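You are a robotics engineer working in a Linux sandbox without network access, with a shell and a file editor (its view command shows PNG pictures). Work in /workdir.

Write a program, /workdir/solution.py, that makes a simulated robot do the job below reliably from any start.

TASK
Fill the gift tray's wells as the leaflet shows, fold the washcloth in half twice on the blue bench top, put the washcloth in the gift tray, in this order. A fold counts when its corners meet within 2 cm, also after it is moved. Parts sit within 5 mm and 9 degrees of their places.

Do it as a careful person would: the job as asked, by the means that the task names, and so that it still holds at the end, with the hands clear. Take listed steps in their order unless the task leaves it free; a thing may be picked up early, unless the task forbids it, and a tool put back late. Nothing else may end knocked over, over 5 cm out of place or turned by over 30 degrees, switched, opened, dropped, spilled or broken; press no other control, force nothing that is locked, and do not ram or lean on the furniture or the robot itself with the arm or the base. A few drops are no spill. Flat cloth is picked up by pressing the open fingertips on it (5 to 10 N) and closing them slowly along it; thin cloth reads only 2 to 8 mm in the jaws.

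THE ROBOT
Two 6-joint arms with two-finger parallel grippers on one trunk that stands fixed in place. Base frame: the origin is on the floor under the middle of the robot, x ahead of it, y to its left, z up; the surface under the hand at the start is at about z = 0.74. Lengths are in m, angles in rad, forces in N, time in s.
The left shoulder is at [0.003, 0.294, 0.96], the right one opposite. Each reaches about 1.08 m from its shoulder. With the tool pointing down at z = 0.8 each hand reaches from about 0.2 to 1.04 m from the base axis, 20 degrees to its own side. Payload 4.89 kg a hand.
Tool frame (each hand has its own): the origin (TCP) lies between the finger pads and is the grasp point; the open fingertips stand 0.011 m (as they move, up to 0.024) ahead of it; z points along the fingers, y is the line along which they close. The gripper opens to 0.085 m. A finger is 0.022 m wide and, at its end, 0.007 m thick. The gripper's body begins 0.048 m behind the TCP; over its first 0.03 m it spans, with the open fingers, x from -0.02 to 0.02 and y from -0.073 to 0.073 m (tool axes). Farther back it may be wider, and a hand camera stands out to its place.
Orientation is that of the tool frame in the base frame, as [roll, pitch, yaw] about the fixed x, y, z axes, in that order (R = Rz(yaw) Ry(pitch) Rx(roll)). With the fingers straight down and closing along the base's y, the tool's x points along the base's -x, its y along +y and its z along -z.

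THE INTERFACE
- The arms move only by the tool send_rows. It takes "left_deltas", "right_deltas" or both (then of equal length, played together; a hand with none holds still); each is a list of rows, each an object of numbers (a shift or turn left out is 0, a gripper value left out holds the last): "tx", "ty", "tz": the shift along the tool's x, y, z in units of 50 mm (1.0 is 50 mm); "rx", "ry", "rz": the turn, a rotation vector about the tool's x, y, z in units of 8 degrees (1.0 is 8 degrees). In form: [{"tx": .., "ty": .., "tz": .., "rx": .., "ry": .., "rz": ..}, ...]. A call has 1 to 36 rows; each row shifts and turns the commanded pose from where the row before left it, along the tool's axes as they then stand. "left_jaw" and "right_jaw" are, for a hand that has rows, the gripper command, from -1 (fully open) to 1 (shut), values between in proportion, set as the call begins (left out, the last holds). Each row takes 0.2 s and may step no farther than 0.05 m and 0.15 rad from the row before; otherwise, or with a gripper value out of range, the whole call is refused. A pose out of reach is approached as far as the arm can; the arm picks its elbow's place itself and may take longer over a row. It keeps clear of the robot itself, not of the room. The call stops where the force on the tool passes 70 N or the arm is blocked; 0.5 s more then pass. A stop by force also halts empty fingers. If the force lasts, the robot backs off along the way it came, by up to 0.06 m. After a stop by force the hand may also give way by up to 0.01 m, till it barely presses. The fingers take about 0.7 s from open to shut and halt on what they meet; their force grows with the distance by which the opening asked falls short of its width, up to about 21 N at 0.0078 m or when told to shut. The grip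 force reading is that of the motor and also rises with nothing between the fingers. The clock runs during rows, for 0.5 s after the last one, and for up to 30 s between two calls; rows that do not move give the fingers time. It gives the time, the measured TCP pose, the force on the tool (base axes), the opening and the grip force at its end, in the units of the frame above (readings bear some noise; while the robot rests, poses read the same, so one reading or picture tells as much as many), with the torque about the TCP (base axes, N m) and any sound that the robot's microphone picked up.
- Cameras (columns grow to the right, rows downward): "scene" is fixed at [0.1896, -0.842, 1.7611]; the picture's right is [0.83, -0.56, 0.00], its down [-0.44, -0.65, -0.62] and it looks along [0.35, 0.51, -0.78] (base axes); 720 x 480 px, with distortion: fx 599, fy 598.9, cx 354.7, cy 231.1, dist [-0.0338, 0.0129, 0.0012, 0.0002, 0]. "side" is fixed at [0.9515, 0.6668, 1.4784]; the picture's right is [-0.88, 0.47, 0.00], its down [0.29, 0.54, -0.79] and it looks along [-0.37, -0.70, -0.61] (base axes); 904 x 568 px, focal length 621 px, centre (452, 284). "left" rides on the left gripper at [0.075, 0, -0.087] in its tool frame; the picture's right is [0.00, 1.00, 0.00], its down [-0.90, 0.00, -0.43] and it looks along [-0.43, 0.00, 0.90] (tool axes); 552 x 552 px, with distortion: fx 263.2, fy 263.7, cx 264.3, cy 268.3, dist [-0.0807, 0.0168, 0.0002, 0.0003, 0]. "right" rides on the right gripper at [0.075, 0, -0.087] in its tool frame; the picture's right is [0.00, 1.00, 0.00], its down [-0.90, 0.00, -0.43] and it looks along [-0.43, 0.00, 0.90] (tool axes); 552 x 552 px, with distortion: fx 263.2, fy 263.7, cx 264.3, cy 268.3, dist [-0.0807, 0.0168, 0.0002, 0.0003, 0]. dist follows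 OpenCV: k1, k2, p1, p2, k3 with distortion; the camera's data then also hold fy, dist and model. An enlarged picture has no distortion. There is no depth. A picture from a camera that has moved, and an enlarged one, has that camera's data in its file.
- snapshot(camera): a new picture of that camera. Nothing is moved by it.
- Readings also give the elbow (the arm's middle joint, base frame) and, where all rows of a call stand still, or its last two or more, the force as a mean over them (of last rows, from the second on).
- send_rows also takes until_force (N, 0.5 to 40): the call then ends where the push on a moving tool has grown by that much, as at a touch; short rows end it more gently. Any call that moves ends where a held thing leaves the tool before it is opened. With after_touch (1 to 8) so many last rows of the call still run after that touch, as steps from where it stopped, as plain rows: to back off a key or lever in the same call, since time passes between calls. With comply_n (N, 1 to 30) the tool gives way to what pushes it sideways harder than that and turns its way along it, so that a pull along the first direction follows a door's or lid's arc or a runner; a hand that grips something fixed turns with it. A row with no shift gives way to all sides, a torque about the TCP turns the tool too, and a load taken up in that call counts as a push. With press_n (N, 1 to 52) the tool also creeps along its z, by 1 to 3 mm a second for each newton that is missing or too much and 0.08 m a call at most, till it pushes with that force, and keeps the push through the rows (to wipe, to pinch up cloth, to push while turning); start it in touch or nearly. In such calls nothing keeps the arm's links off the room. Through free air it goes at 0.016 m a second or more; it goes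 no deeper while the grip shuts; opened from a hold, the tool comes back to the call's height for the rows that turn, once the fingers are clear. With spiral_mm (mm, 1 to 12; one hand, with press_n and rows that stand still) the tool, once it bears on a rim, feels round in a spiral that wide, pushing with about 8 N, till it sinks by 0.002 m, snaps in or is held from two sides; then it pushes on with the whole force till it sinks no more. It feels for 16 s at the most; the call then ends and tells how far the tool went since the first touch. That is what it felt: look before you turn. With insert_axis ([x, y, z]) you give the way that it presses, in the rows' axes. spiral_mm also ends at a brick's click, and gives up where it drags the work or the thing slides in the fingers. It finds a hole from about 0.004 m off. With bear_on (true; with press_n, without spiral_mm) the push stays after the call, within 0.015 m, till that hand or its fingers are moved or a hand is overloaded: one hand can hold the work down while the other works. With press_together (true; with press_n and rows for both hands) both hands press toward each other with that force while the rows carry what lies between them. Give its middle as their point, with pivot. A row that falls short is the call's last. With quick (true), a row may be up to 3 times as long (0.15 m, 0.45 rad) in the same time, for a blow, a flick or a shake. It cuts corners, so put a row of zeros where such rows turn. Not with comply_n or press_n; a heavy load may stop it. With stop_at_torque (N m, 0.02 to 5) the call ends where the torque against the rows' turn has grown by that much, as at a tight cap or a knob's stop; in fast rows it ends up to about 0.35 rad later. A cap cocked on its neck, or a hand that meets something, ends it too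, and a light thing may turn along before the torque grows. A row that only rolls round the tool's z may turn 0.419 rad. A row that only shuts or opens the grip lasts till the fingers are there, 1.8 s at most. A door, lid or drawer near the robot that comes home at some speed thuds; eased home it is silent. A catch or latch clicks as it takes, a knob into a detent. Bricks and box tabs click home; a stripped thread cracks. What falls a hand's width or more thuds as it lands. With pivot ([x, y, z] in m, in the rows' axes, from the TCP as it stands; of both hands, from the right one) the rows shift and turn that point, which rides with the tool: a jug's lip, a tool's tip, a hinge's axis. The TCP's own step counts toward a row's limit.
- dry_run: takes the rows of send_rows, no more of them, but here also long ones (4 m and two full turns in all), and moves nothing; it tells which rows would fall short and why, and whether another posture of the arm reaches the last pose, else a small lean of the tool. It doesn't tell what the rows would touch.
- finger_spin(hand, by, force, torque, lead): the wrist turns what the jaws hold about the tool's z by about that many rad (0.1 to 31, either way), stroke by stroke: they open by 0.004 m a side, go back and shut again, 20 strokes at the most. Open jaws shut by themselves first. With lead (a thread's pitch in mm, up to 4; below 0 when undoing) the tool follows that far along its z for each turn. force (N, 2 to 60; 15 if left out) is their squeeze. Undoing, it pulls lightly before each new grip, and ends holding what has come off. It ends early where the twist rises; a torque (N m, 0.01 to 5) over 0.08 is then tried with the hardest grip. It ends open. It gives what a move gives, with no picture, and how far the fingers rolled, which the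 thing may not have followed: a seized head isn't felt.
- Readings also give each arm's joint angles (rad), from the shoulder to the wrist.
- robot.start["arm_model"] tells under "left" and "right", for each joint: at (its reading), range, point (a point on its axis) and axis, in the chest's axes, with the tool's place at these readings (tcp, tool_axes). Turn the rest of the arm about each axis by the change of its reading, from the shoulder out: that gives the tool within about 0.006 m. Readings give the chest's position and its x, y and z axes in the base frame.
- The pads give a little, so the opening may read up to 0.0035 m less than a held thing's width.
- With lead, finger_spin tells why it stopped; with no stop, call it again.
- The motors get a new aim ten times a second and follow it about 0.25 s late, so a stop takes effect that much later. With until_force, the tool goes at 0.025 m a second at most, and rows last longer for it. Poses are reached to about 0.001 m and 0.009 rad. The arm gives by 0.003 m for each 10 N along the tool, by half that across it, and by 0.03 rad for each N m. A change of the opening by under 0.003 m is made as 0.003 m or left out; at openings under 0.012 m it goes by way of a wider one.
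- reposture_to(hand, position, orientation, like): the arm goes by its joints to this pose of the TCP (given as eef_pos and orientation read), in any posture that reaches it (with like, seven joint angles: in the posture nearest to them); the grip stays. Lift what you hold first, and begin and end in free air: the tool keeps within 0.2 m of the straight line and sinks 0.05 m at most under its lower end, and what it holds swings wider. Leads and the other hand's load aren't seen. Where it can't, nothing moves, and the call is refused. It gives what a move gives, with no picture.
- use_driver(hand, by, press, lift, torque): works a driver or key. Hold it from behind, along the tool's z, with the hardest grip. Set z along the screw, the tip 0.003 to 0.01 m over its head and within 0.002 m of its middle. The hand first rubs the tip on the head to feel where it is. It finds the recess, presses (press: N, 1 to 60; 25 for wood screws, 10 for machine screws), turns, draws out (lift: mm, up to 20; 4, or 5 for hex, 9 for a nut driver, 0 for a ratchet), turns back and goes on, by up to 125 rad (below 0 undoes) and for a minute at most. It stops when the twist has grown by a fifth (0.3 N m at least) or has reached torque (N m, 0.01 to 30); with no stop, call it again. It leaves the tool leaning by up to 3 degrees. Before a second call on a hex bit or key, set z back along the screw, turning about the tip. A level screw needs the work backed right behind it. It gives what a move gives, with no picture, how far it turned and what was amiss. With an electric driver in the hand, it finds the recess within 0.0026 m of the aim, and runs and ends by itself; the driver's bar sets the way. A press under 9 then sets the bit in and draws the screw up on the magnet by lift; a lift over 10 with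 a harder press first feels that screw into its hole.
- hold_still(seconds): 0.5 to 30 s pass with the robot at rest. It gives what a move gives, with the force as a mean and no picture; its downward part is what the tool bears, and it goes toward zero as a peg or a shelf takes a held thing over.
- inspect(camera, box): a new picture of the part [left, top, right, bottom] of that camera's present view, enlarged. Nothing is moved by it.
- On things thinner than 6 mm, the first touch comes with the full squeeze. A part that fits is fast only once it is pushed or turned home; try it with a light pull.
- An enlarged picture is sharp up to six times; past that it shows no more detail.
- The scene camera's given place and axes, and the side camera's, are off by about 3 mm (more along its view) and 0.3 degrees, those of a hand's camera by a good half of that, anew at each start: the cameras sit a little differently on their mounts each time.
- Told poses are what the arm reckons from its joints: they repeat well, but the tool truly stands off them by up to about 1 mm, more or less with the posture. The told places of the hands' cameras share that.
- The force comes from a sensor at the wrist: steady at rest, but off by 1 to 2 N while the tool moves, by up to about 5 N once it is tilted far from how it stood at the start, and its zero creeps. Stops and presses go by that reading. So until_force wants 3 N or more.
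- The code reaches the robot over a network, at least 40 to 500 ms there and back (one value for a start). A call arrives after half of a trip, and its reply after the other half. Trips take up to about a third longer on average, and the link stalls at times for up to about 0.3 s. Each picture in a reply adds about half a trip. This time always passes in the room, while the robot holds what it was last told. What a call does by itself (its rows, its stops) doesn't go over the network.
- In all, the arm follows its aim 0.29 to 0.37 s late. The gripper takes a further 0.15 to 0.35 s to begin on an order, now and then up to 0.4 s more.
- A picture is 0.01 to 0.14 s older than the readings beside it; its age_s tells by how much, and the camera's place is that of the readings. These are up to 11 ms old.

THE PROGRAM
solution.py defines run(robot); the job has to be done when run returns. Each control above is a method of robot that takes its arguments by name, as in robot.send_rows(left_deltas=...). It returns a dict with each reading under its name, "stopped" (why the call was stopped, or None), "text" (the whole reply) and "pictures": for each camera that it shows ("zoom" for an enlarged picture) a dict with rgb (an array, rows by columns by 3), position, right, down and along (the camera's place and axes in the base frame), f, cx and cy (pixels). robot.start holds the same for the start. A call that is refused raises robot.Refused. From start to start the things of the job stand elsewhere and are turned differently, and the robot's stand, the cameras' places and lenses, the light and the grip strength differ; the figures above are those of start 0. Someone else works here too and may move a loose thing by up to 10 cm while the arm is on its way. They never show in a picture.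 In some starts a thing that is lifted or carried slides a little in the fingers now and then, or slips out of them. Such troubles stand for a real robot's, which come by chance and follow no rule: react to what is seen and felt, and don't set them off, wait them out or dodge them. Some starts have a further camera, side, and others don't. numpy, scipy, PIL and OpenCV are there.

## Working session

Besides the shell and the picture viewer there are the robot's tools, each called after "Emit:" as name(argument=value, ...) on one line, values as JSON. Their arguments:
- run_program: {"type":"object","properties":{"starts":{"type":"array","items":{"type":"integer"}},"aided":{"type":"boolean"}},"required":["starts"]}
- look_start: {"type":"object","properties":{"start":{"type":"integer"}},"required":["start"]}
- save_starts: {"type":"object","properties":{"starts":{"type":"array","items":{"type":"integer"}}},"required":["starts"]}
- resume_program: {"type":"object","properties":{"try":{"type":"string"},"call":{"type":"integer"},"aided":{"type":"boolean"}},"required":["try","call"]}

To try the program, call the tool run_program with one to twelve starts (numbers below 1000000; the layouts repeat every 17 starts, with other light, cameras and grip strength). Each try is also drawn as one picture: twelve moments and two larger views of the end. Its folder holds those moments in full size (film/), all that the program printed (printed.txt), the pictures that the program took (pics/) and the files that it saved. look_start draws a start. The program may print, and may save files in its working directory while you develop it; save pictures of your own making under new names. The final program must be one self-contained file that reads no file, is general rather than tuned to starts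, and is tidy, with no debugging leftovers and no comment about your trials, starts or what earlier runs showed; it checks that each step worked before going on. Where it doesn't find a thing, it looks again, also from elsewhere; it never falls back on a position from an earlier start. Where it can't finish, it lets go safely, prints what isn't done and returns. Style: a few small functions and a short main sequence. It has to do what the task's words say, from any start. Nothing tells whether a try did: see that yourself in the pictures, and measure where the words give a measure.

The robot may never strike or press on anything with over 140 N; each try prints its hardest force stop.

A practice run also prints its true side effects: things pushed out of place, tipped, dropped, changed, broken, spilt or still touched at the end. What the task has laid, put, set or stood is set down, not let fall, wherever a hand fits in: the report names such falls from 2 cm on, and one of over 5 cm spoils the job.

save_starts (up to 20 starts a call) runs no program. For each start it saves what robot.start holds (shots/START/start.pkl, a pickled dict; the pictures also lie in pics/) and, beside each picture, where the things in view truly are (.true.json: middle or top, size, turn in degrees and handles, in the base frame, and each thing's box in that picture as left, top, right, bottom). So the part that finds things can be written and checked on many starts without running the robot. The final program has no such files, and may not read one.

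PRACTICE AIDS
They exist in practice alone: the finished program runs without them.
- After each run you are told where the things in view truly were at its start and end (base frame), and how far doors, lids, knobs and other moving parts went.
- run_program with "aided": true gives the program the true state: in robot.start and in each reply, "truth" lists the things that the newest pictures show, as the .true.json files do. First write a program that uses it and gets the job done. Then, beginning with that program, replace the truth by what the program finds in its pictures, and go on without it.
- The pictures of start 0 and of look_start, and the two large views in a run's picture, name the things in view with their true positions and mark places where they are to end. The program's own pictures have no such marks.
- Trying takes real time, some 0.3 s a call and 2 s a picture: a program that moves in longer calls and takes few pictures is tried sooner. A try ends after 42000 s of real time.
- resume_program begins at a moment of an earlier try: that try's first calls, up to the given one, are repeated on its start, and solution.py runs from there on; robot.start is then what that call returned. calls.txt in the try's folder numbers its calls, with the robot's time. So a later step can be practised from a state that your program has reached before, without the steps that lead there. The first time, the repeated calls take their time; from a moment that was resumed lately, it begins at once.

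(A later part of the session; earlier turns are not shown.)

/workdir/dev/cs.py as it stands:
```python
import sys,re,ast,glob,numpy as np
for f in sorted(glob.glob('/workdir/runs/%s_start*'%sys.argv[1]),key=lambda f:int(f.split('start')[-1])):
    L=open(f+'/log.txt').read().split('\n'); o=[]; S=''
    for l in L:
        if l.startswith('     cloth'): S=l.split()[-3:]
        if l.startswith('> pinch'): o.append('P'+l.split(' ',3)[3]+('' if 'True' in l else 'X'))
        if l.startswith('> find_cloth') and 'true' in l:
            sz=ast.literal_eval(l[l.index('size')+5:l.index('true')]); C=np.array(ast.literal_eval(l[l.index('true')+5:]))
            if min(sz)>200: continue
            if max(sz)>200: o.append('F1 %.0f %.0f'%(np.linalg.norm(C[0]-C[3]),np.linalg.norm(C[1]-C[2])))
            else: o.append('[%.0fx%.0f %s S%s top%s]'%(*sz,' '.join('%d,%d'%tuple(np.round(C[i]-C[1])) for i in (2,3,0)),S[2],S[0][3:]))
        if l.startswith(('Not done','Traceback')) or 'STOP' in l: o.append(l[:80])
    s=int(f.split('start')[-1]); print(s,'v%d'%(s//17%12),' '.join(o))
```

```bash
cd /workdir; for s in 2013 2015 2022 2007; do echo == $s; grep -a "Stopped\|Traceback" runs/021_start$s/log.txt; done; python3 dev/cs.py 021; tail -25 runs/021_start2013/log.txt | cut -c1-330
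```

```text
== 2013
Stopped: the washcloth lies crooked. Not done: fold the washcloth twice, put it in the tray.
== 2015
Stopped: the blue part doesn't go into its well. Not done: fill the wells, fold the washcloth twice, put it in the tray.
== 2022
Stopped: the blue part doesn't go into its well. Not done: fill the wells, fold the washcloth twice, put it in the tray.
== 2007
Stopped: can't find the blue part. Not done: fill the wells, fold the washcloth twice, put it in the tray.
2006 v10   26 47 fill_wells/relay/stand/lower 17 l [0.6102, 0.2608, 0.7942] g31.9 F[0, 0,   44 88 fill_wells/insert/seat/lower 27 r [0.5688, -0.486, 0.8] g31.5 F[-1, 0, 0   63 129 fill_wells/relay/stand/lower 17 l [0.5969, 0.2596, 0.7999] g31.3 F[-2,    83 171 fill_wells/insert/seat/lower 27 r [0.6218, -0.4607, 0.8002] g31.9 F[0,    102 210 fill_wells/relay/stand/lower 17 r [0.6104, 0.2603, 0.795] g31.3 F[0, 0   122 257 fill_wells/insert/seat/lower 27 r [0.6237, -0.4605, 0.7998] g31.9 F[0,   144 301 fill_wells/insert/seat/lower 27 r [0.6781, -0.4358, 0.8002] g31.9 F[0,   166 350 fill_wells/insert/seat/lower 27 r [0.5943, -0.5405, 0.7941] g37.6 F[0,   185 384 fill_wells/relay/stand/lower 17 l [0.6202, 0.2405, 0.7897] g37.2 F[0,    205 426 fill_wells/insert/seat/lower 27 r [0.649, -0.5149, 0.7944] g37.6 F[0,    229 474 fill_wells/insert/seat/lower 27 r [0.7032, -0.4901, 0.794] g37.6 F[0,  P[4.8, 6.7] F1 15 9 P[12.0] [136x137 2,-2 -2,-3 2,7 S10 top68] P[18.5] [138x142 2,8 0,13 14,11 S17 top83]
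2007 v10   31 71 fill_wells/insert/seat/lower 27 r [0.9106, -0.4679, 0.8047] g31.2 F[-1,    50 114 fill_wells/relay/stand/lower 17 r [0.7703, 0.0899, 0.7952] g31.6 F[0, 0   64 141 fill_wells/insert/take 4 r [0.77, 0.0916, 0.9148] g0.0 F[0, 0, -1] STOP   79 178 fill_wells/relay/stand/lower 17 l [0.6705, 0.2101, 0.7678] g31.6 F[0, 0   96 220 fill_wells/relay/stand/lower 17 l [0.7707, 0.0903, 0.767] g31.2 F[0, 0,   108 252 fill_wells/relay/take 5 l [0.7704, 0.0896, 0.9153] g0.0 F[0, 0, 0] STO   122 287 fill_wells/relay/stand/lower 6 l [0.6701, 0.2095, 0.8011] g0.0 F[0, 0,   134 320 fill_wells/relay/stand 20 l [0.7498, 0.1123, 0.9148] g0.0 F[-1, 0, 0]    145 346 fill_wells/relay/take 5 l [0.7803, 0.0658, 0.9087] g0.0 F[1, 0, 1] STO   160 384 fill_wells/relay/stand/lower 17 l [0.6579, 0.2141, 0.7995] g31.6 F[1,    180 429 fill_wells/insert/seat/lower 27 r [0.9117, -0.467, 0.8028] g31.2 F[-1,   198 463 fill_wells/relay/stand/lower 4 l [0.7709, 0.0897, 0.8422] g20.4 F[0, 0   212 492 fill_wells/relay/stand/lower 2 l [0.6693, 0.2109, 0.8809] g2.0 F[1, 0,   228 531 fill_wells/relay/stand/lower 17 l [0.7707, 0.0899, 0.7668] g31.2 F[0,    245 574 fill_wells/relay/stand/lower 17 l [0.6697, 0.2105, 0.7669] g31.2 F[1,    257 602 fill_wells/relay/take 5 l [0.6689, 0.2117, 0.9151] g0.0 F[1, 0, 0] STO   268 633 fill_wells/relay/stand 20 l [0.7586, 0.1049, 0.9154] g0.0 F[-1, 0, 0]    281 659 fill_wells/insert/take 4 r [0.7796, 0.1236, 0.9143] g0.0 F[0, 0, 0] ST   296 697 fill_wells/relay/stand/lower 17 l [0.6699, 0.2102, 0.7671] g31.6 F[1,    313 738 fill_wells/relay/stand/lower 17 l [0.7702, 0.0895, 0.767] g31.2 F[0, 0   330 781 fill_wells/relay/stand/lower 17 l [0.6702, 0.2095, 0.7671] g31.2 F[0,    347 823 fill_wells/relay/stand/lower 17 l [0.7708, 0.0904, 0.7667] g31.6 F[1,    364 864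 fill_wells/relay/stand/lower 17 l [0.6703, 0.2096, 0.7669] g31.2 F[2,    381 905 fill_wells/relay/stand/lower 17 l [0.7698, 0.0903, 0.7674] g31.2 F[0,    398 946 fill_wells/relay/stand/lower 17 l [0.6693, 0.21, 0.7669] g31.2 F[1, 0,   415 987 fill_wells/relay/stand/lower 17 l [0.7708, 0.0898, 0.7673] g31.2 F[1,    432 1028 fill_wells/relay/stand/lower 17 l [0.6701, 0.2098, 0.7717] g31.2 F[1,   444 1057 fill_wells/relay/take 5 l [0.6701, 0.2105, 0.9137] g0.0 F[1, 0, 0] ST   455 1088 fill_wells/relay/stand 20 l [0.758, 0.106, 0.9163] g0.0 F[-1, 0, 0] r   474 1130 fill_wells/insert/seat/lower 27 r [0.9003, -0.5267, 0.8004] g31.6 F[0
2008 v10   26 58 fill_wells/relay/stand/lower 17 l [0.671, 0.2103, 0.7954] g31.3 F[0, 1,    46 103 fill_wells/insert/seat/lower 27 r [0.6437, -0.4803, 0.7998] g31.6 F[1,    65 144 fill_wells/relay/stand/lower 17 l [0.6702, 0.2098, 0.7956] g31.6 F[1, 0   83 187 fill_wells/insert/seat/lower 27 r [0.6679, -0.4265, 0.8004] g31.6 F[0,    102 226 fill_wells/relay/stand/lower 17 l [0.6702, 0.2102, 0.7945] g31.3 F[1,    122 270 fill_wells/insert/seat/lower 27 r [0.6922, -0.3714, 0.7996] g31.6 F[1,   144 324 fill_wells/insert/seat/lower 27 r [0.6988, -0.5046, 0.7941] g38.1 F[1,   163 363 fill_wells/relay/stand/lower 17 l [0.7004, 0.1396, 0.7886] g37.2 F[2,    181 406 fill_wells/insert/seat/lower 27 r [0.7226, -0.4494, 0.7945] g38.1 F[1,   200 446 fill_wells/relay/stand/lower 17 l [0.7099, 0.1506, 0.7893] g37.2 F[1,    220 491 fill_wells/insert/seat/lower 27 r [0.7456, -0.3946, 0.7942] g38.1 F[1, P[4.0, 5.6] F1 9 7 P[8.7] [136x139 3,-3 0,-5 1,9 S14 top68] P[16.7] [145x122 -7,2 -11,-1 -9,10 S13 top93]
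2009 v10   24 46 fill_wells/relay/stand/lower 2 l [0.6598, -0.2005, 0.8801] g0.0 F[0, 0,    40 83 fill_wells/relay/stand/lower 17 r [0.62, 0.2603, 0.7714] g30.8 F[0, -1,    57 127 fill_wells/relay/stand/lower 17 r [0.6472, -0.2002, 0.8007] g31.2 F[1,    75 162 fill_wells/insert/seat/lower 27 r [0.6362, -0.377, 0.8004] g31.5 F[1, 0   94 200 fill_wells/relay/stand/lower 17 l [0.6606, -0.1998, 0.7951] g31.5 F[0,    114 242 fill_wells/insert/seat/lower 27 r [0.6811, -0.3357, 0.8005] g31.5 F[1,   144 304 fill_wells/insert/seat/lower 27 r [0.7261, -0.2954, 0.8008] g31.9 F[0,   163 342 fill_wells/relay/stand/lower 17 l [0.6903, 0.1801, 0.7885] g37.6 F[0,    183 383 fill_wells/insert/seat/lower 27 r [0.6769, -0.4202, 0.7938] g37.6 F[1,   202 418 fill_wells/relay/stand/lower 17 l [0.6907, 0.1803, 0.7897] g38.0 F[0,    222 458 fill_wells/insert/seat/lower 27 r [0.721, -0.3797, 0.8137] g37.2 F[1,    228 489 fill_wells/insert/stand/lower 5 r [0.6919, 0.1813, 0.8085] g37.2 F[1,    248 529 fill_wells/insert/seat/lower 27 r [0.722, -0.374, 0.7947] g37.6 F[1, -   267 566 fill_wells/relay/stand/lower 17 l [0.6902, 0.1802, 0.7901] g37.2 F[0,    287 608 fill_wells/insert/seat/lower 27 r [0.7681, -0.3361, 0.794] g37.6 F[1,  P[4.2, 4.2] F1 7 6 P[8.7] [136x139 2,-5 -1,-3 -1,10 S15 top68] P[15.6] [132x147 -93,-12 -88,-9 -74,-6 S94 top8]
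2011 v10   26 47 fill_wells/relay/stand/lower 17 l [0.611, -0.1204, 0.7957] g31.3 F[0, 0,   48 91 fill_wells/insert/seat/lower 27 r [0.7389, -0.4523, 0.8031] g31.3 F[0, 0   67 127 fill_wells/relay/stand/lower 17 l [0.6102, -0.12, 0.795] g32.0 F[1, 0,    79 147 fill_wells/insert/take 5 r [0.6106, -0.1194, 0.8991] g0.0 F[-1, -1, 0]    91 167 fill_wells/insert/take 4 r [0.6115, -0.1186, 0.9147] g0.0 F[-1, -1, -1]   106 203 fill_wells/relay/stand/lower 17 r [0.5801, 0.2416, 0.7996] g32.0 F[0,    126 245 fill_wells/insert/seat/lower 27 r [0.6811, -0.4337, 0.7999] g31.5 F[0,   145 278 fill_wells/relay/stand/lower 17 r [0.6108, -0.1202, 0.799] g31.3 F[-1,   163 310 fill_wells/insert/seat/lower 27 r [0.6813, -0.4326, 0.8001] g32.0 F[0,   182 344 fill_wells/relay/stand/lower 17 r [0.6103, -0.1198, 0.7981] g31.3 F[0,   200 375 fill_wells/insert/seat/lower 27 r [0.6813, -0.4328, 0.8181] g32.0 F[0,   201 378 fill_wells/insert/seat 3 r [0.6819, -0.4343, 0.8] g32.0 F[-1, -1, 0] S   220 413 fill_wells/relay/stand/lower 17 r [0.6103, -0.1193, 0.7952] g31.5 F[0,   238 446 fill_wells/insert/seat/lower 27 r [0.6827, -0.4332, 0.8001] g31.5 F[0,   252 468 fill_wells/relay/take 4 l [0.5189, 0.3774, 0.901] g0.0 F[0, 1, -1] STO   267 497 fill_wells/relay/stand/lower 17 l [0.6104, -0.1202, 0.7955] g31.5 F[0,   285 532 fill_wells/insert/seat/lower 27 r [0.6251, -0.4135, 0.7997] g31.5 F[0,   304 570 fill_wells/relay/stand/lower 17 l [0.6106, -0.1207, 0.7884] g38.0 F[0,   324 608 fill_wells/insert/seat/lower 27 r [0.7589, -0.3976, 0.8152] g37.3 F[-1   344 664 fill_wells/relay/stand/lower 17 l [0.6105, -0.1193, 0.7889] g37.5 F[0,   364 702 fill_wells/insert/seat/lower 27 r [0.6999, -0.3769, 0.7949] g37.5 F[-1   383 734 fill_wells/relay/stand/lower 17 l [0.6093, 0.2597, 0.7896] g37.5 F[0,    403 772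 fill_wells/insert/seat/lower 27 r [0.6442, -0.3557, 0.7942] g37.5 F[0, P[3.9, 3.9] F1 12 9 P[9.7] [135x139 3,-6 -2,-6 2,8 S14 top68] P[17.7] [115x136 3,-11 7,-12 -3,-7 S14 top02]
2012 v10   26 46 fill_wells/relay/stand/lower 17 l [0.7404, 0.1401, 0.795] g31.1 F[0, 0,    48 91 fill_wells/insert/seat/lower 27 r [0.6867, -0.3818, 0.8004] g31.7 F[0, 0   67 125 fill_wells/relay/stand/lower 17 l [0.7499, 0.1201, 0.7949] g31.1 F[0, 0   87 166 fill_wells/insert/seat/lower 27 r [0.7385, -0.3517, 0.8007] g32.0 F[0,    106 199 fill_wells/relay/stand/lower 17 l [0.7503, 0.1202, 0.7953] g31.7 F[0,    124 234 fill_wells/insert/seat/lower 27 r [0.789, -0.3214, 0.8008] g31.1 F[0,    143 270 fill_wells/relay/stand/lower 17 l [0.7502, 0.1196, 0.7889] g37.6 F[0,    163 309 fill_wells/insert/seat/lower 27 r [0.7165, -0.4333, 0.7949] g38.0 F[0,   182 342 fill_wells/relay/stand/lower 17 l [0.7502, 0.1207, 0.7889] g38.0 F[0,    215 406 fill_wells/insert/seat/lower 27 r [0.768, -0.4047, 0.794] g38.0 F[0, 0   237 449 fill_wells/insert/seat/lower 27 r [0.8194, -0.3737, 0.7935] g37.6 F[0, P[4.3, 4.3] F1 11 8 P[10.8] [135x138 2,-5 1,-6 3,5 S11 top68] P[17.6] [135x143 1,-7 3,-6 -11,-5 S14 top82]
2013 v10   26 46 fill_wells/relay/stand/lower 17 l [0.7606, -0.1098, 0.7978] g31.7 F[0, 0   44 80 fill_wells/insert/seat/lower 27 r [0.7039, -0.3352, 0.8004] g32.0 F[0, 0   63 113 fill_wells/relay/stand/lower 17 l [0.7497, -0.1099, 0.7954] g31.7 F[0,    81 149 fill_wells/insert/seat/lower 27 r [0.7164, -0.2759, 0.8] g32.0 F[0, 0,    100 181 fill_wells/relay/stand/lower 17 l [0.76, -0.1099, 0.7951] g32.0 F[1, 0   122 219 fill_wells/insert/seat/lower 27 r [0.7295, -0.2176, 0.8] g31.7 F[0, 0,   141 254 fill_wells/relay/stand/lower 17 l [0.7491, -0.1107, 0.7897] g38.0 F[1,   159 287 fill_wells/insert/seat/lower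 27 r [0.7615, -0.3485, 0.7937] g37.6 F[0,   178 324 fill_wells/relay/stand/lower 17 l [0.7503, -0.11, 0.7926] g37.3 F[1, -   196 359 fill_wells/insert/seat/lower 27 r [0.774, -0.2892, 0.7946] g38.0 F[0,    215 394 fill_wells/relay/stand/lower 17 l [0.7495, -0.11, 0.7897] g38.0 F[0, 0   233 431 fill_wells/insert/seat/lower 27 r [0.788, -0.2303, 0.7944] g37.6 F[0, 
2015 v10   29 60 fill_wells/insert/seat/lower 27 r [0.7872, -0.562, 0.7996] g31.7 F[0, 0,
2016 v10   26 52 fill_wells/relay/stand/lower 17 l [0.5903, 0.1802, 0.7945] g31.6 F[0, 0,   46 91 fill_wells/insert/seat/lower 27 r [0.5451, -0.2495, 0.8006] g31.6 F[-1,    65 125 fill_wells/relay/stand/lower 17 l [0.5897, 0.1795, 0.7951] g31.9 F[1, 0   85 166 fill_wells/insert/seat/lower 27 r [0.6049, -0.259, 0.8] g31.6 F[0, 0, 1   104 201 fill_wells/relay/stand/lower 17 l [0.5801, 0.1799, 0.795] g31.3 F[0, 0   122 236 fill_wells/insert/seat/lower 27 r [0.6639, -0.2667, 0.7995] g31.9 F[-1   141 275 fill_wells/relay/stand/lower 17 l [0.5905, 0.1795, 0.7892] g37.7 F[1,    163 321 fill_wells/insert/seat/lower 27 r [0.536, -0.311, 0.7936] g37.7 F[-1,    182 360 fill_wells/relay/stand/lower 17 l [0.5801, 0.18, 0.7895] g38.0 F[1, -1   202 402 fill_wells/insert/seat/lower 27 r [0.5955, -0.3179, 0.7946] g38.0 F[-1   224 449 fill_wells/insert/seat/lower 27 r [0.6562, -0.3265, 0.7936] g37.7 F[0, P[4.1, 4.1] F1 12 9 P[9.6] [135x139 3,-7 -1,-6 2,6 S13 top68] P[16.5] [114x141 4,-13 7,-15 -3,-12 S16 top99]
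2019 v10   32 55 fill_wells/relay/stand/lower 17 l [0.8301, 0.0001, 0.7955] g31.6 F[1, 0,   47 81 fill_wells/insert/aim_at_well 23 l [0.5199, 0.5596, 1.1499] g48.4 F[0, 0   63 122 fill_wells/relay/stand/lower 17 r [0.7634, 0.0884, 0.8007] g31.9 F[1, 2   81 160 fill_wells/insert/seat/lower 27 r [0.8368, -0.6249, 0.8003] g31.9 F[0,    100 196 fill_wells/relay/stand/lower 17 l [0.7705, 0.1005, 0.7951] g31.6 F[0,    118 238 fill_wells/insert/seat/lower 27 r [0.7786, -0.6379, 0.8006] g31.6 F[-1   137 278 fill_wells/relay/stand/lower 17 r [0.7696, 0.1006, 0.7984] g31.2 F[-1,   149 300 fill_wells/insert/take 5 r [0.7697, 0.1001, 0.9153] g20.8 F[0, 0, 0] S   164 338 fill_wells/relay/stand/lower 16 l [0.819, 0.0045, 0.8009] g31.6 F[1, 2   182 378 fill_wells/insert/seat/lower 27 r [0.7769, -0.6386, 0.8001] g31.6 F[0,   201 418 fill_wells/relay/stand/lower 17 r [0.7701, 0.0999, 0.7957] g31.6 F[0,    219 457 fill_wells/insert/seat/lower 27 r [0.7782, -0.6377, 0.8] g31.9 F[0, 1,   241 506 fill_wells/insert/seat/lower 27 r [0.7193, -0.6497, 0.8005] g31.6 F[0,   263 554 fill_wells/insert/seat/lower 27 r [0.8238, -0.5672, 0.7948] g37.6 F[0,   285 600 fill_wells/insert/seat/lower 27 r [0.7648, -0.5774, 0.797] g37.2 F[-1,   302 631 fill_wells/insert/aim_at_well 31 l [0.5196, 0.5597, 1.15] g54.0 F[1, 1   321 672 fill_wells/insert/seat/lower 27 r [0.7067, -0.5898, 0.7976] g37.2 F[0, P[4.0, 4.0] F1 7 6 P[9.2] [135x142 1,-4 2,-21 1,-7 S21 top72] P[18.0] [122x137 -6,2 -21,2 -15,2 S21 top02]
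2020 v10   26 49 fill_wells/relay/stand/lower 17 l [0.6701, -0.2095, 0.7945] g31.5 F[1, 1   46 85 fill_wells/insert/seat/lower 27 r [0.7342, -0.5371, 0.7997] g31.3 F[0, 0   65 121 fill_wells/relay/stand/lower 17 l [0.6702, -0.2094, 0.7958] g32.0 F[0,    83 154 fill_wells/insert/seat/lower 27 r [0.6868, -0.4998, 0.8007] g31.5 F[0,    102 187 fill_wells/relay/stand/lower 17 l [0.6702, -0.2098, 0.7955] g31.5 F[0,   122 226 fill_wells/insert/seat/lower 27 r [0.6388, -0.4639, 0.8013] g31.5 F[0,   141 260 fill_wells/relay/stand/lower 17 l [0.6695, -0.2104, 0.7886] g38.0 F[1,   158 294 fill_wells/relay/stand/lower 17 r [0.7102, 0.1801, 0.7912] g37.3 F[0,    178 336 fill_wells/insert/seat/lower 27 r [0.7717, -0.4883, 0.7943] g37.5 F[0,   200 380 fill_wells/insert/seat/lower 27 r [0.7241, -0.4527, 0.7938] g37.5 F[0,   224 430 fill_wells/insert/seat/lower 27 r [0.6763, -0.4163, 0.7944] g38.0 F[0, P[3.9, 3.9] F1 13 8 P[9.7] [135x139 2,-7 0,-6 5,4 S11 top7] P[17.3] [120x138 3,1 5,4 -5,10 S12 top93]
2022 v10   26 46 fill_wells/relay/stand/lower 17 l [0.6999, -0.1798, 0.7954] g31.6 F[-1,    46 88 fill_wells/insert/seat/lower 27 r [0.8417, -0.2219, 0.8187] g32.0 F[-1,    47 91 fill_wells/insert/seat 3 r [0.8421, -0.2221, 0.8007] g32.0 F[-1, -1, 2]    66 126 fill_wells/relay/stand/lower 17 l [0.699, -0.1803, 0.7946] g31.6 F[0, 0   86 161 fill_wells/insert/seat/lower 27 r [0.8809, -0.267, 0.8005] g32.0 F[0, 0   105 195 fill_wells/relay/stand/lower 17 r [0.6999, -0.1802, 0.7955] g32.0 F[0,   125 228 fill_wells/insert/seat/lower 27 r [0.8818, -0.2668, 0.8007] g32.0 F[0,   144 262 fill_wells/relay/stand/lower 17 r [0.7002, -0.1799, 0.7949] g31.6 F[0,   164 297 fill_wells/insert/seat/lower 27 r [0.8821, -0.2672, 0.7997] g31.6 F[0,   183 330 fill_wells/relay/stand/lower 17 r [0.7002, -0.1804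, 0.7951] g32.0 F[0,   203 363 fill_wells/insert/seat/lower 27 r [0.8817, -0.2674, 0.7997] g32.0 F[1,   222 398 fill_wells/relay/stand/lower 17 r [0.7001, -0.1798, 0.7957] g32.0 F[1,   242 432 fill_wells/insert/seat/lower 27 r [0.8815, -0.2673, 0.8003] g32.0 F[0,   261 464 fill_wells/relay/stand/lower 17 r [0.6992, -0.1799, 0.7951] g32.0 F[0,   281 498 fill_wells/insert/seat/lower 27 r [0.8823, -0.2674, 0.7998] g32.0 F[0,   300 530 fill_wells/relay/stand/lower 17 r [0.7005, -0.1805, 0.7948] g31.6 F[-1   320 565 fill_wells/insert/seat/lower 27 r [0.8823, -0.2679, 0.8005] g31.6 F[0,   339 598 fill_wells/relay/stand/lower 17 r [0.6998, -0.1801, 0.7944] g32.0 F[0,   359 632 fill_wells/insert/seat/lower 27 r [0.8825, -0.2677, 0.8001] g32.0 F[1,   378 665 fill_wells/relay/stand/lower 17 r [0.7001, -0.1806, 0.7958] g32.0 F[0,   398 698 fill_wells/insert/seat/lower 27 r [0.882, -0.267, 0.7999] g32.0 F[0, 0   417 730 fill_wells/relay/stand/lower 17 r [0.6999, -0.1799, 0.7955] g32.0 F[0,   437 764 fill_wells/insert/seat/lower 27 r [0.8816, -0.2675, 0.7997] g32.0 F[0,   456 796 fill_wells/relay/stand/lower 17 r [0.6996, -0.1797, 0.7951] g32.0 F[0,   476 830 fill_wells/insert/seat/lower 27 r [0.8818, -0.267, 0.8008] g32.0 F[0,    495 863 fill_wells/relay/stand/lower 17 r [0.6998, -0.1802, 0.7952] g32.0 F[1,   515 896 fill_wells/insert/seat/lower 27 r [0.8824, -0.2679, 0.8] g32.0 F[0, 0,   534 930 fill_wells/relay/stand/lower 17 r [0.6995, -0.1801, 0.7952] g32.0 F[0,   554 964 fill_wells/insert/seat/lower 28 r [0.8823, -0.2679, 0.7992] g32.0 F[0,   573 997 fill_wells/relay/stand/lower 17 r [0.7, -0.1799, 0.7954] g32.0 F[0, 0,   593 1030 fill_wells/insert/seat/lower 27 r [0.8819, -0.2676, 0.8004] g32.0 F[1   612 1062 fill_wells/relay/stand/lower 17 r [0.6995, -0.1801, 0.7952] g32.0 F[0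   632 1096 fill_wells/insert/seat/lower 27 r [0.8821, -0.2673, 0.7999] g32.0 F[0   651 1128 fill_wells/relay/stand/lower 17 r [0.6999, -0.18, 0.7951] g32.0 F[0,    671 1162 fill_wells/insert/seat/lower 27 r [0.8829, -0.2674, 0.8006] g32.0 F[0   690 1195 fill_wells/relay/stand/lower 17 r [0.7, -0.1801, 0.7955] g32.0 F[0, -   710 1229 fill_wells/insert/seat/lower 27 r [0.8824, -0.2675, 0.8007] g32.0 F[0   729 1262 fill_wells/relay/stand/lower 17 r [0.7001, -0.1802, 0.7955] g32.0 F[1   749 1296 fill_wells/insert/seat/lower 27 r [0.8816, -0.2676, 0.8002] g32.0 F[0   768 1328 fill_wells/relay/stand/lower 17 r [0.6995, -0.1803, 0.7957] g32.0 F[1   788 1362 fill_wells/insert/seat/lower 27 r [0.8823, -0.2675, 0.7997] g32.0 F[0
  228 421 fill_wells/insert/aim_at_well 12 l [0.5196, 0.5598, 1.1497] g54.5 F[1, 0, 0] r [0.8328, -0.1926, 0.9145] g37.6 F[0, 0, -1] 
  229 inspect fill_wells/insert/aim_at_well
> fit_wells [835.2, -301.5] 77.2 mis 0.17 [] err [0.2, 0.5]
  230 423 fill_wells/insert/seat/lower 2 r [0.7878, -0.2301, 0.9151] g37.6 F[1, 0, -1] 
  231 424 fill_wells/insert/seat/lower 2 r [0.7879, -0.2288, 0.8806] g37.6 F[0, 0, -1] 
  232 427 fill_wells/insert/seat/lower 3 r [0.7877, -0.2302, 0.8217] g37.6 F[0, 0, 0] 
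  233 431 fill_wells/insert/seat/lower 27 r [0.788, -0.2303, 0.7944] g37.6 F[0, 0, 1] STOP stopped in row 17 (right hand): the force on the tool changed by as much as was asked; the commanded pose now lies on the row's line, as far along as the tool got
  234 432 fill_wells/insert/seat 1 r [0.788, -0.2303, 0.7944] g46.5 F[0, 0, 1] 
  235 434 fill_wells/insert/seat 5 r [0.7876, -0.2305, 0.9144] g46.9 F[0, 0, 0] 
  236 436 fill_wells/insert/sits_right 1 r [0.7877, -0.2305, 0.9145] g85.1 F[0, 0, 0] 
  237 inspect fill_wells/insert/sits_right
> read_label False rel 0 err -127.5
> sits_right True
> insert True red pos [0.2, -0.2] z 0.745 yaw 1 tilt 0
  238 439 fill_wells/survey 9 l [0.6005, 0.2698, 1.1999] g85.1 F[0, 0, 0] r [0.6, -0.3818, 1.2] g85.1 F[1, 0, -1] 
  239 snapshot fill_wells/survey
  240 snapshot fill_wells/survey
> survey tray [834.7, -303.5] 77.3 parts {}
  241 444 fold_twice/measure_cloth 12 l [0.5208, 0.5609, 1.1489] g85.1 F[1, 0, 0] r [0.8436, 0.0769, 1.0801] g85.1 F[0, -1, -1] 
     cloth [[668, 199, 743], [710, -73, 743], [984, -32, 743], [943, 242, 744]] 0.748 S 392
  242 snapshot fold_twice/measure_cloth
> find_cloth [850.4, 85.1] yaw 7.2 size [224.8, 271.5] true [[-166.6, 136.0], [-159.2, -139.2], [117.8, -132.9], [111.6, 144.1]]
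Stopped: the washcloth lies crooked. Not done: fold the washcloth twice, put it in the tray.
  243 446 stand_back 2 l [0.521, 0.5613, 1.1008] g85.1 F[0, 0, 0] r [0.8435, 0.0778, 1.1] g85.1 F[0, -2, -1] 
  244 450 stand_back 16 l [0.5195, 0.5598, 1.1496] g85.1 F[1, 0, 0] r [0.52, -0.5603, 1.1487] g85.1 F[0, 0, 0] 
```

```bash
cd /workdir; grep -a '^>' runs/021_start2015/log.txt | cut -c1-260 | head -40
```

```text
> survey tray [782.1, -426.9] 158.3 parts {'pink': [751.0, 160.0], 'blue': [653.0, 147.0], 'yellow': [749.0, 279.0], 'purple': [827.0, 280.0], 'green': [631.0, 214.0], 'red': [573.0, 426.0]}
> fit_wells [777.7, -425.6] 157.8 mis 0.16 [0.2, -1.9, -1.0, -0.7, -1.3, -0.1] err [-0.3, 0.4]
> read_top_view [-1, 0, 1, -1, 0, 1]
> survey tray [779.6, -426.2] 158.4 parts {'pink': [751.0, 160.0], 'blue': [653.0, 146.0], 'yellow': [749.0, 279.0], 'purple': [826.0, 279.0], 'green': [630.0, 214.0], 'red': [572.0, 426.0]}
> look_closely pink [753.9, 160.9] z0.740  err [-0.1, 0.9] tilt 0
> read_label False rel -27 err 3.3
> look_closely pink [752.9, 160.3] z0.740  err [-1.1, 0.3] tilt 0
> read_label True rel -81 err 0.6
> plan_carry ('right', [0.753, 0.16, 0.795, 1.047, 0.0, 0.0], [0.79, -0.561, 0.8, -1.085, 0.0, 0.0])
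> take True right pink [0.753, 0.16, 0.795, 1.047, 0.0, 0.0]
> fit_wells [776.6, -427.1] 158.4 mis 0.20 [] err [-1.4, -1.1]
> read_label False rel 0 err 50.4
> sits_right True
> insert True pink pos [-2.5, 1.1] z 0.745 yaw 0 tilt 0
> survey tray [779.7, -425.7] 158.5 parts {'blue': [654.0, 147.0], 'yellow': [749.0, 279.0], 'purple': [827.0, 279.0], 'green': [630.0, 214.0], 'red': [572.0, 426.0]}
> look_closely blue [654.4, 147.0] z0.740  err [-0.6, 1.0] tilt 0
> read_label False rel -62 err 0.7
> look_closely blue [654.2, 147.0] z0.740  err [-0.8, 1.0] tilt 0
> read_label False rel -78 err 0.3
> look_closely blue [654.5, 146.9] z0.740  err [-0.5, 0.9] tilt 0
> read_label False rel -76 err 0.8
> look_closely blue [654.2, 146.7] z0.740  err [-0.8, 0.7] tilt 0
> read_label False rel -77 err 1.0
> insert False blue pos [336.7, -600.0] z 0.740 yaw 93 tilt 0
> survey tray [779.9, -426.4] 158.2 parts {'blue': [653.0, 147.0], 'yellow': [748.0, 279.0], 'purple': [827.0, 280.0], 'green': [630.0, 214.0], 'red': [572.0, 425.0]}
> look_closely blue [654.8, 147.1] z0.740  err [-0.2, 1.1] tilt 0
> read_label False rel -61 err 1.0
> look_closely blue [654.4, 146.8] z0.740  err [-0.6, 0.8] tilt 0
> read_label False rel -78 err 1.0
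> look_closely blue [654.4, 146.6] z0.740  err [-0.6, 0.6] tilt 0
> read_label False rel -78 err 0.6
> look_closely blue [654.4, 146.8] z0.740  err [-0.6, 0.8] tilt 0
> read_label False rel -78 err 0.6
> insert False blue pos [336.7, -600.0] z 0.740 yaw 93 tilt 0
> survey tray [779.7, -426.3] 158.4 parts {'blue': [654.0, 147.0], 'yellow': [749.0, 279.0], 'purple': [827.0, 280.0], 'green': [631.0, 214.0], 'red': [573.0, 425.0]}
> look_closely blue [654.6, 147.0] z0.740  err [-0.4, 1.0] tilt 0
> read_label False rel -62 err 1.0
> look_closely blue [654.2, 146.7] z0.740  err [-0.8, 0.7] tilt 0
> read_label False rel -77 err 0.8
> look_closely blue [654.2, 146.7] z0.740  err [-0.8, 0.7] tilt 0
```

```bash
cd /workdir; sed -i "s/if l.startswith(('Not done','Traceback')) or 'STOP' in l: o.append(l\[:80\])/if l.startswith(('Stopped','Traceback')): o.append(l[:60])/" dev/cs.py; ls runs/021_start2015/pics | head -30 | tr '\n' ' '; echo; grep -a "inspect\|read_label" runs/021_start2015/log.txt | head -16; cat dev/mont.py; echo; grep -a '^>' runs/021_start2016/log.txt | sed -n 12,30p | cut -c1-200; echo; grep -a '^>\|inspect' runs/021_start2022/log.txt | sed -n 24,50p | cut -c1-200
```

```text
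000_left.json 000_left.png 000_right.json 000_right.png 000_scene.json 000_scene.png 000_side.json 000_side.png 002_left.json 002_left.png 003_right.json 003_right.png 006_right.json 006_right.png 008_right.json 008_right.png 011_right.json 011_right.png 013_zoom.json 013_zoom.png 016_left.json 016_left.png 017_right.json 017_right.png 020_zoom.json 020_zoom.png 022_zoom.json 022_zoom.png 032_zoom.json 032_zoom.png 
  11 inspect read_leaflet
  16 inspect fill_wells/insert/find_label/look_closely
> read_label False rel -27 err 3.3
  18 inspect fill_wells/insert/find_label/look_closely
> read_label True rel -81 err 0.6
  25 inspect fill_wells/insert/aim_at_well
  33 inspect fill_wells/insert/sits_right
> read_label False rel 0 err 50.4
  38 inspect fill_wells/insert/find_label/look_closely
> read_label False rel -62 err 0.7
  40 inspect fill_wells/insert/find_label/look_closely
> read_label False rel -78 err 0.3
  42 inspect fill_wells/insert/find_label/look_closely
> read_label False rel -76 err 0.8
  44 inspect fill_wells/insert/find_label/look_closely
> read_label False rel -77 err 1.0
import sys, cv2, numpy as np
def mont(files,out,cols=3,size=552):
    ims=[]
    for f in files:
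        im=cv2.imread(f) if isinstance(f,str) else f
        k=size/max(im.shape[:2]); im=cv2.resize(im,None,fx=k,fy=k,interpolation=cv2.INTER_AREA if k<1 else cv2.INTER_CUBIC)
        if isinstance(f,str): cv2.putText(im,'/'.join(f.split('/')[-3::2])[-28:],(4,14),0,0.45,(0,255,255),1)
        ims.append(im)
    H=max(i.shape[0] for i in ims); W=max(i.shape[1] for i in ims)
    ims=[cv2.copyMakeBorder(i,0,H-i.shape[0],0,W-i.shape[1],0) for i in ims]
    cols=min(cols,len(ims))
    while len(ims)%cols: ims.append(ims[0]*0)
    cv2.imwrite(out,np.vstack([np.hstack(ims[i:i+cols]) for i in range(0,len(ims),cols)]))
if __name__=='__main__':
    mont(sys.argv[4:],sys.argv[1],int(sys.argv[2]),int(sys.argv[3]))

> look_closely pink [590.1, 180.9] z0.740  err [0.1, -0.1] tilt 0
> read_label True rel 68 err 1.3
> plan_carry ('right', [0.59, 0.181, 0.795, 6.109, 0.0, -0.0], [0.546, -0.252, 0.8, 0.539, 0.0, 0.0])
> take True right pink [0.59, 0.181, 0.795, 6.109, 0.0, -0.0]
> fit_wells [587.1, -378.4] 352.2 mis 0.20 [] err [0.1, 1.6]
> read_label True rel 49 err -0.5
> sits_right True
> insert True pink pos [-0.3, 1.4] z 0.745 yaw -1 tilt 0
> survey tray [588.3, -380.2] 352.1 parts {'blue': [729.0, 352.0], 'yellow': [520.0, 382.0], 'purple': [816.0, 420.0], 'green': [684.0, 490.0], 'red': [676.0, 244.0]}
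> plan_carry ('left', [0.729, 0.352, 0.795, 0.175, 0.0, 0.0], [0.59, 0.18, 0.795, -0.175, 0.0, 0.0])
> look_closely blue [727.8, 353.1] z0.740  err [-0.2, -2.9] tilt 0
> plan_carry ('left', [0.728, 0.353, 0.795, 0.175, 0.0, 0.0], [0.59, 0.18, 0.795, -0.175, 0.0, 0.0])
> take True left blue [0.728, 0.353, 0.795, 0.175, 0.0, 0.0]
> survey tray [587.7, -380.3] 352.2 parts {'blue': [593.0, 176.0], 'yellow': [520.0, 382.0], 'purple': [816.0, 420.0], 'green': [684.0, 490.0], 'red': [676.0, 244.0]}
> look_closely blue [591.1, 180.4] z0.740  err [0.1, 1.4] tilt 0
> read_label False rel 97 err -160.4
> look_closely blue [590.9, 180.4] z0.740  err [-0.1, 1.4] tilt 0
> read_label True rel 80 err -157.8
> plan_carry ('right', [0.591, 0.18, 0.795, 0.175, 0.0, 0.0], [0.604, -0.26, 0.8, -1.012, 0.0, 0.0])

> sits_right True
> insert True pink pos [1.1, 2.0] z 0.745 yaw 0 tilt 0
> survey tray [790.4, -348.1] 311.0 parts {'blue': [589.0, 332.0], 'yellow': [609.0, 482.0], 'purple': [699.0, 422.0], 'green': [792.0, 408.0], 'red': [903.0, 324.0]}
> plan_carry ('left', [0.589, 0.332, 0.795, 0.175, 0.0, 0.0], [0.7, -0.18, 0.795, -0.524, 0.0, 0.0])
  56 inspect fill_wells/relay/look_closely
> look_closely blue [588.8, 333.5] z0.740  err [0.8, -2.5] tilt 0
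> plan_carry ('left', [0.589, 0.333, 0.795, 0.175, 0.0, 0.0], [0.7, -0.18, 0.795, -0.524, 0.0, 0.0])
> take True left blue [0.589, 0.333, 0.795, 0.175, 0.0, 0.0]
> survey tray [791.2, -348.0] 310.9 parts {'blue': [698.0, -184.0], 'yellow': [609.0, 482.0], 'purple': [699.0, 422.0], 'green': [792.0, 409.0], 'red': [903.0, 324.0]}
  73 inspect fill_wells/insert/find_label/look_closely
> look_closely blue [699.0, -180.2] z0.740  err [0.0, -0.2] tilt 0
> read_label False rel -114 err -0.1
  75 inspect fill_wells/insert/find_label/look_closely
> look_closely blue [699.4, -180.2] z0.740  err [0.4, -0.2] tilt 0
> read_label True rel -78 err 0.0
> plan_carry ('right', [0.699, -0.18, 0.795, 5.411, 0.0, -0.0], [0.883, -0.268, 0.8, 1.446, 0.0, 0.0])
> take True right blue [0.699, -0.18, 0.795, 5.411, 0.0, -0.0]
  82 inspect fill_wells/insert/aim_at_well
> fit_wells [788.9, -346.6] 311.0 mis 0.20 [] err [0.9, 0.4]
  90 inspect fill_wells/insert/sits_right
> sits_right False
> insert False blue pos [0.6, 1.2] z 0.745 yaw 0 tilt 0
> survey tray [790.1, -348.5] 310.9 parts {'blue': [882.0, -268.0, 0.745], 'yellow': [609.0, 482.0], 'purple': [699.0, 422.0], 'green': [792.0, 409.0], 'red': [903.0, 324.0]}
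> plan_carry ('right', [0.882, -0.268, 0.8, 0.0, 0.0, 0.0], [0.7, -0.18, 0.795, 0.0, 0.0, 0.0])
  95 inspect fill_wells/relay/look_closely
> look_closely blue [880.8, -266.7] z0.745  err [-0.2, 0.3] tilt 0
> plan_carry ('right', [0.881, -0.267, 0.8, 0.0, 0.0, 0.0], [0.7, -0.18, 0.795, 0.0, 0.0, 0.0])
```

```bash
cd /workdir; z(){ ls runs/021_start$1/pics/*_zoom.png; }; grep -a "inspect" runs/021_start2016/log.txt | sed -n 7,10p; A=$(z 2015 | sed -n '6,7p'); B=$(z 2016 | sed -n '8,9p'); n=$(grep -a inspect runs/021_start2022/log.txt | grep -an "^  90 " | cut -d: -f1); C=$(z 2022 | sed -n "${n}p"); D=$(ls runs/021_start2013/pics/*_right.png | tail -1); python3 dev/mont.py /tmp/m.png 3 480 $A $B $C $D
```

```text
  55 inspect fill_wells/relay/look_closely
  72 inspect fill_wells/insert/find_label/look_closely
  74 inspect fill_wells/insert/find_label/look_closely
  81 inspect fill_wells/insert/aim_at_well
```

View /tmp/m.png

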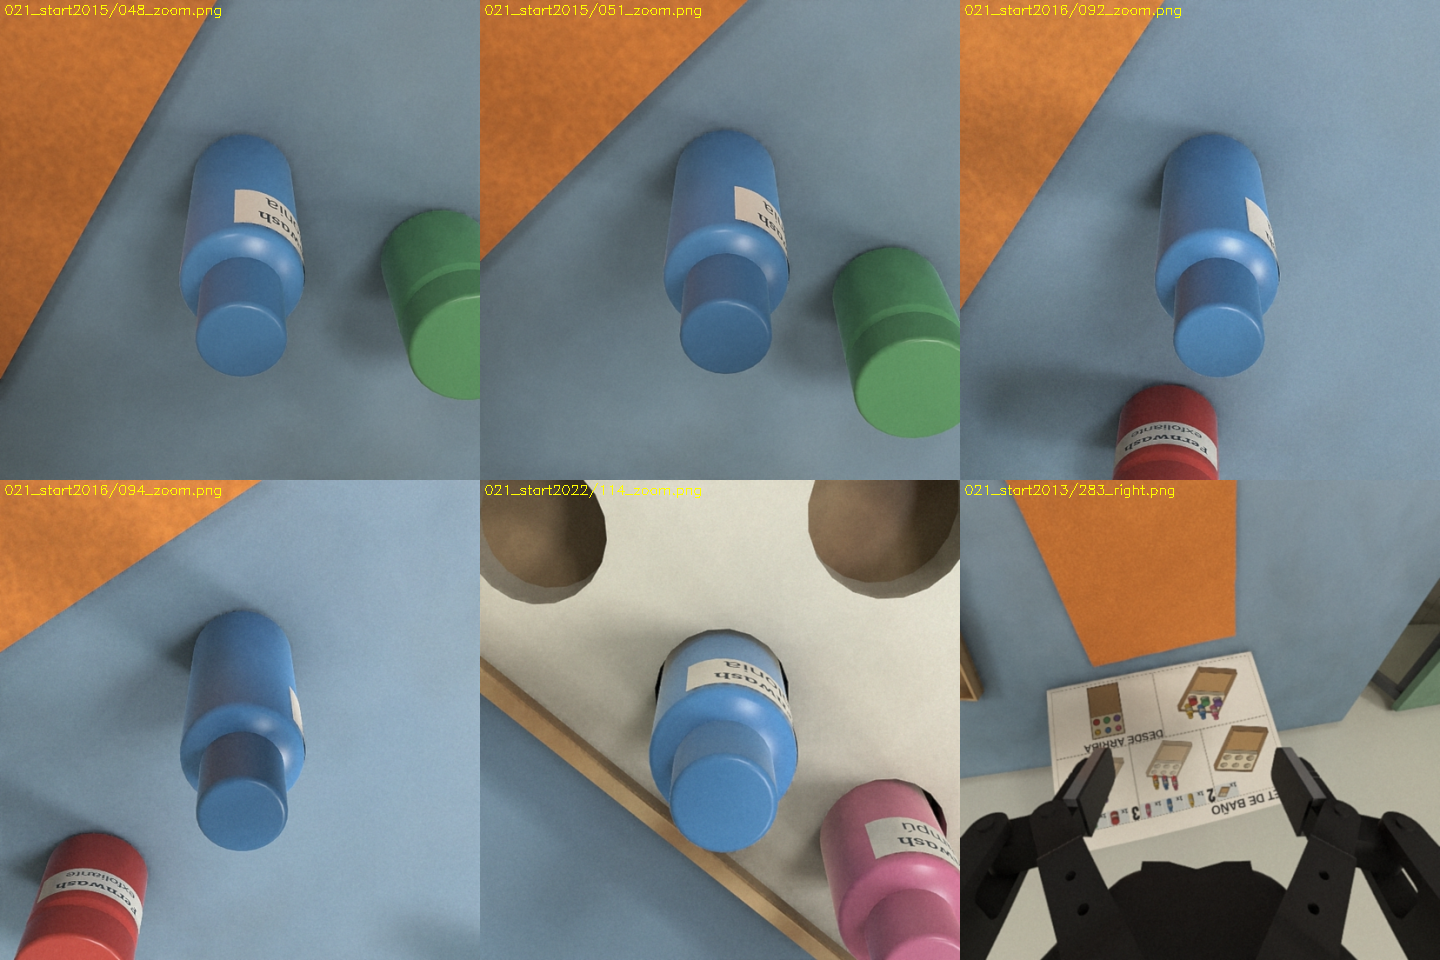

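```bash
cd /workdir; cat dev/data.py dev/pj.py | head -50; cat runs/021_start2022/pics/114_zoom.json | head -c 900; echo; ls runs/021_start2022 | head; grep -a '^>' runs/021_start2007/log.txt | grep -av "read_label\|fit_wells" | sed -n 9,50p | cut -c1-170
```

```text
import pickle,numpy as np,glob,cv2,sys
sys.path.insert(0,'/workdir/dev')
STARTS=[0,1,2,3,6,7,8,10,11,12,14,16]
def data(s): return pickle.load(open(f'/workdir/runs/013_start{s}/data.pkl','rb'))
NAME={'pink':'shampoo miniature','blue':'cologne miniature','yellow':'lotion miniature','purple':'bath salt jar','green':'face cream jar','red':'body scrub jar'}
def prog(*parts):
    g={}
    exec(compile(''.join(open(f).read()+'\n\n' for f in sorted(glob.glob('/workdir/src/*.py'))),'sol','exec'),g)
    return g
import json,cv2,numpy as np
def pic(f):
    j=json.load(open(f.replace('.png','.json'))); j['rgb']=cv2.imread(f)[...,::-1].copy(); return j
{"position": [0.8719, -0.3406, 1.002], "right": [-0.9924, 0.1233, 0.003], "down": [0.1124, 0.8949, 0.4318], "along": [0.0506, 0.4289, -0.902], "f": 1100.4, "cx": 277.3, "cy": 400.9, "age_s": 0.049}
calls.txt
film
film.png
log.txt
pics
printed.txt
solution.py
> sits_right False
> insert False pink pos [0.3, 0.1] z 0.745 yaw 2 tilt 0
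> survey tray [781.9, -504.6] 259.8 parts {'pink': [914.0, -468.0, 0.745], 'blue': [691.0, 347.0], 'yellow': [585.0, 59.0], 'purple': [657.0, 99.0], 'green': [539.0, 151.
> plan_carry ('right', [0.914, -0.468, 0.8, 5.411, 0.0, -0.0], [0.77, 0.09, 0.795, 0.524, 0.0, 0.0])
> look_closely pink [911.3, -467.6] z0.745  err [0.3, 0.4] tilt 0
> plan_carry ('right', [0.911, -0.468, 0.8, 5.236, 0.0, -0.0], [0.77, 0.09, 0.795, 0.349, 0.0, 0.0])
> take True right pink [0.911, -0.468, 0.8, 5.236, 0.0, -0.0]
> survey tray [781.7, -504.4] 259.9 parts {'pink': [770.0, 88.0], 'blue': [691.0, 347.0], 'yellow': [586.0, 59.0], 'purple': [658.0, 99.0], 'green': [539.0, 151.0], 'red'
> look_closely pink [769.9, 90.4] z0.740  err [-0.1, 0.4] tilt 0
> look_closely pink [770.4, 89.9] z0.740  err [0.4, -0.1] tilt 0
> plan_carry ('right', [0.77, 0.09, 0.795, 0.349, 0.0, 0.0], [0.912, -0.467, 0.8, -1.081, 0.0, 0.0])
> take False right pink [0.77, 0.09, 0.795, 0.349, 0.0, 0.0]
> insert False pink pos [-565.4, -189.0] z 0.733 yaw 39 tilt 90
> survey tray [781.6, -504.1] 259.8 parts {'pink': [823.0, 121.0, 'LY0.5'], 'blue': [691.0, 347.0], 'yellow': [585.0, 59.0], 'purple': [657.0, 99.0], 'green': [539.0, 151
> plan_carry None
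> plan_carry ('left', [0.823, 0.121, 0.767, 0.52, 0.0, 0.0], [0.67, 0.21, 0.767, -2.4, 0.0, 0.0])
> look_closely pink [823.1, 121.6] z0.740 LYING 0.52 err [0.1, -0.4] tilt 90
> plan_carry None
> plan_carry ('left', [0.823, 0.122, 0.767, 0.517, 0.0, 0.0], [0.67, 0.21, 0.767, -2.4, -0.0, 0.0])
> take True left pink [0.823, 0.122, 0.767, 0.517, 0.0, 0.0]
> survey tray [781.8, -504.6] 259.8 parts {'pink': [675.0, 206.0, 'LY-2.4'], 'blue': [691.0, 347.0], 'yellow': [585.0, 59.0], 'purple': [657.0, 98.0], 'green': [539.0, 15
> plan_carry None
> plan_carry ('left', [0.675, 0.206, 0.767, -2.395, 0.0, -0.0], [0.77, 0.09, 0.767, -2.4, 0.0, 0.0])
> look_closely pink [673.9, 207.5] z0.740 LYING -2.41 err [0.9, -0.5] tilt 90
> plan_carry None
> plan_carry ('left', [0.674, 0.207, 0.767, -2.408, 0.0, -0.0], [0.77, 0.09, 0.767, -2.4, -0.0, 0.0])
> take True left pink [0.674, 0.207, 0.767, -2.408, 0.0, -0.0]
> survey tray [781.9, -504.4] 260.0 parts {'pink': [770.0, 89.0, 'LY-2.4'], 'blue': [691.0, 347.0], 'yellow': [585.0, 58.0], 'purple': [657.0, 98.0], 'green': [539.0, 151
> plan_carry None
> plan_carry ('left', [0.77, 0.089, 0.767, -2.385, 0.0, -0.0], [0.67, 0.21, 0.767, -2.4, 0.0, -0.0])
> look_closely pink [770.6, 90.2] z0.740 LYING -2.39 err [0.6, 0.2] tilt 90
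> plan_carry None
> plan_carry ('left', [0.771, 0.09, 0.767, -2.39, 0.0, -0.0], [0.67, 0.21, 0.767, -2.4, -0.0, 0.0])
> take False left pink [0.771, 0.09, 0.767, -2.39, 0.0, -0.0]
> survey tray [780.9, -504.6] 259.8 parts {'pink': [772.0, 89.0, 'LY4.0'], 'blue': [691.0, 347.0], 'yellow': [585.0, 59.0], 'purple': [657.0, 98.0], 'green': [539.0, 151.
> plan_carry None
> plan_carry ('left', [0.772, 0.089, 0.767, 3.999, 0.0, -0.0], [0.67, 0.21, 0.767, -2.4, -0.0, 0.0])
> look_closely pink [771.9, 90.2] z0.740 LYING 4.00 err [0.9, 0.2] tilt 90
> plan_carry None
> plan_carry ('left', [0.772, 0.09, 0.767, 3.999, 0.0, -0.0], [0.67, 0.21, 0.767, -2.4, -0.0, 0.0])
> take True left pink [0.772, 0.09, 0.767, 3.999, 0.0, -0.0]
> survey tray [781.6, -504.6] 259.9 parts {'pink': [672.0, 210.0, 'LY-2.4'], 'blue': [691.0, 347.0], 'yellow': [585.0, 58.0], 'purple': [657.0, 98.0], 'green': [539.0, 15
```

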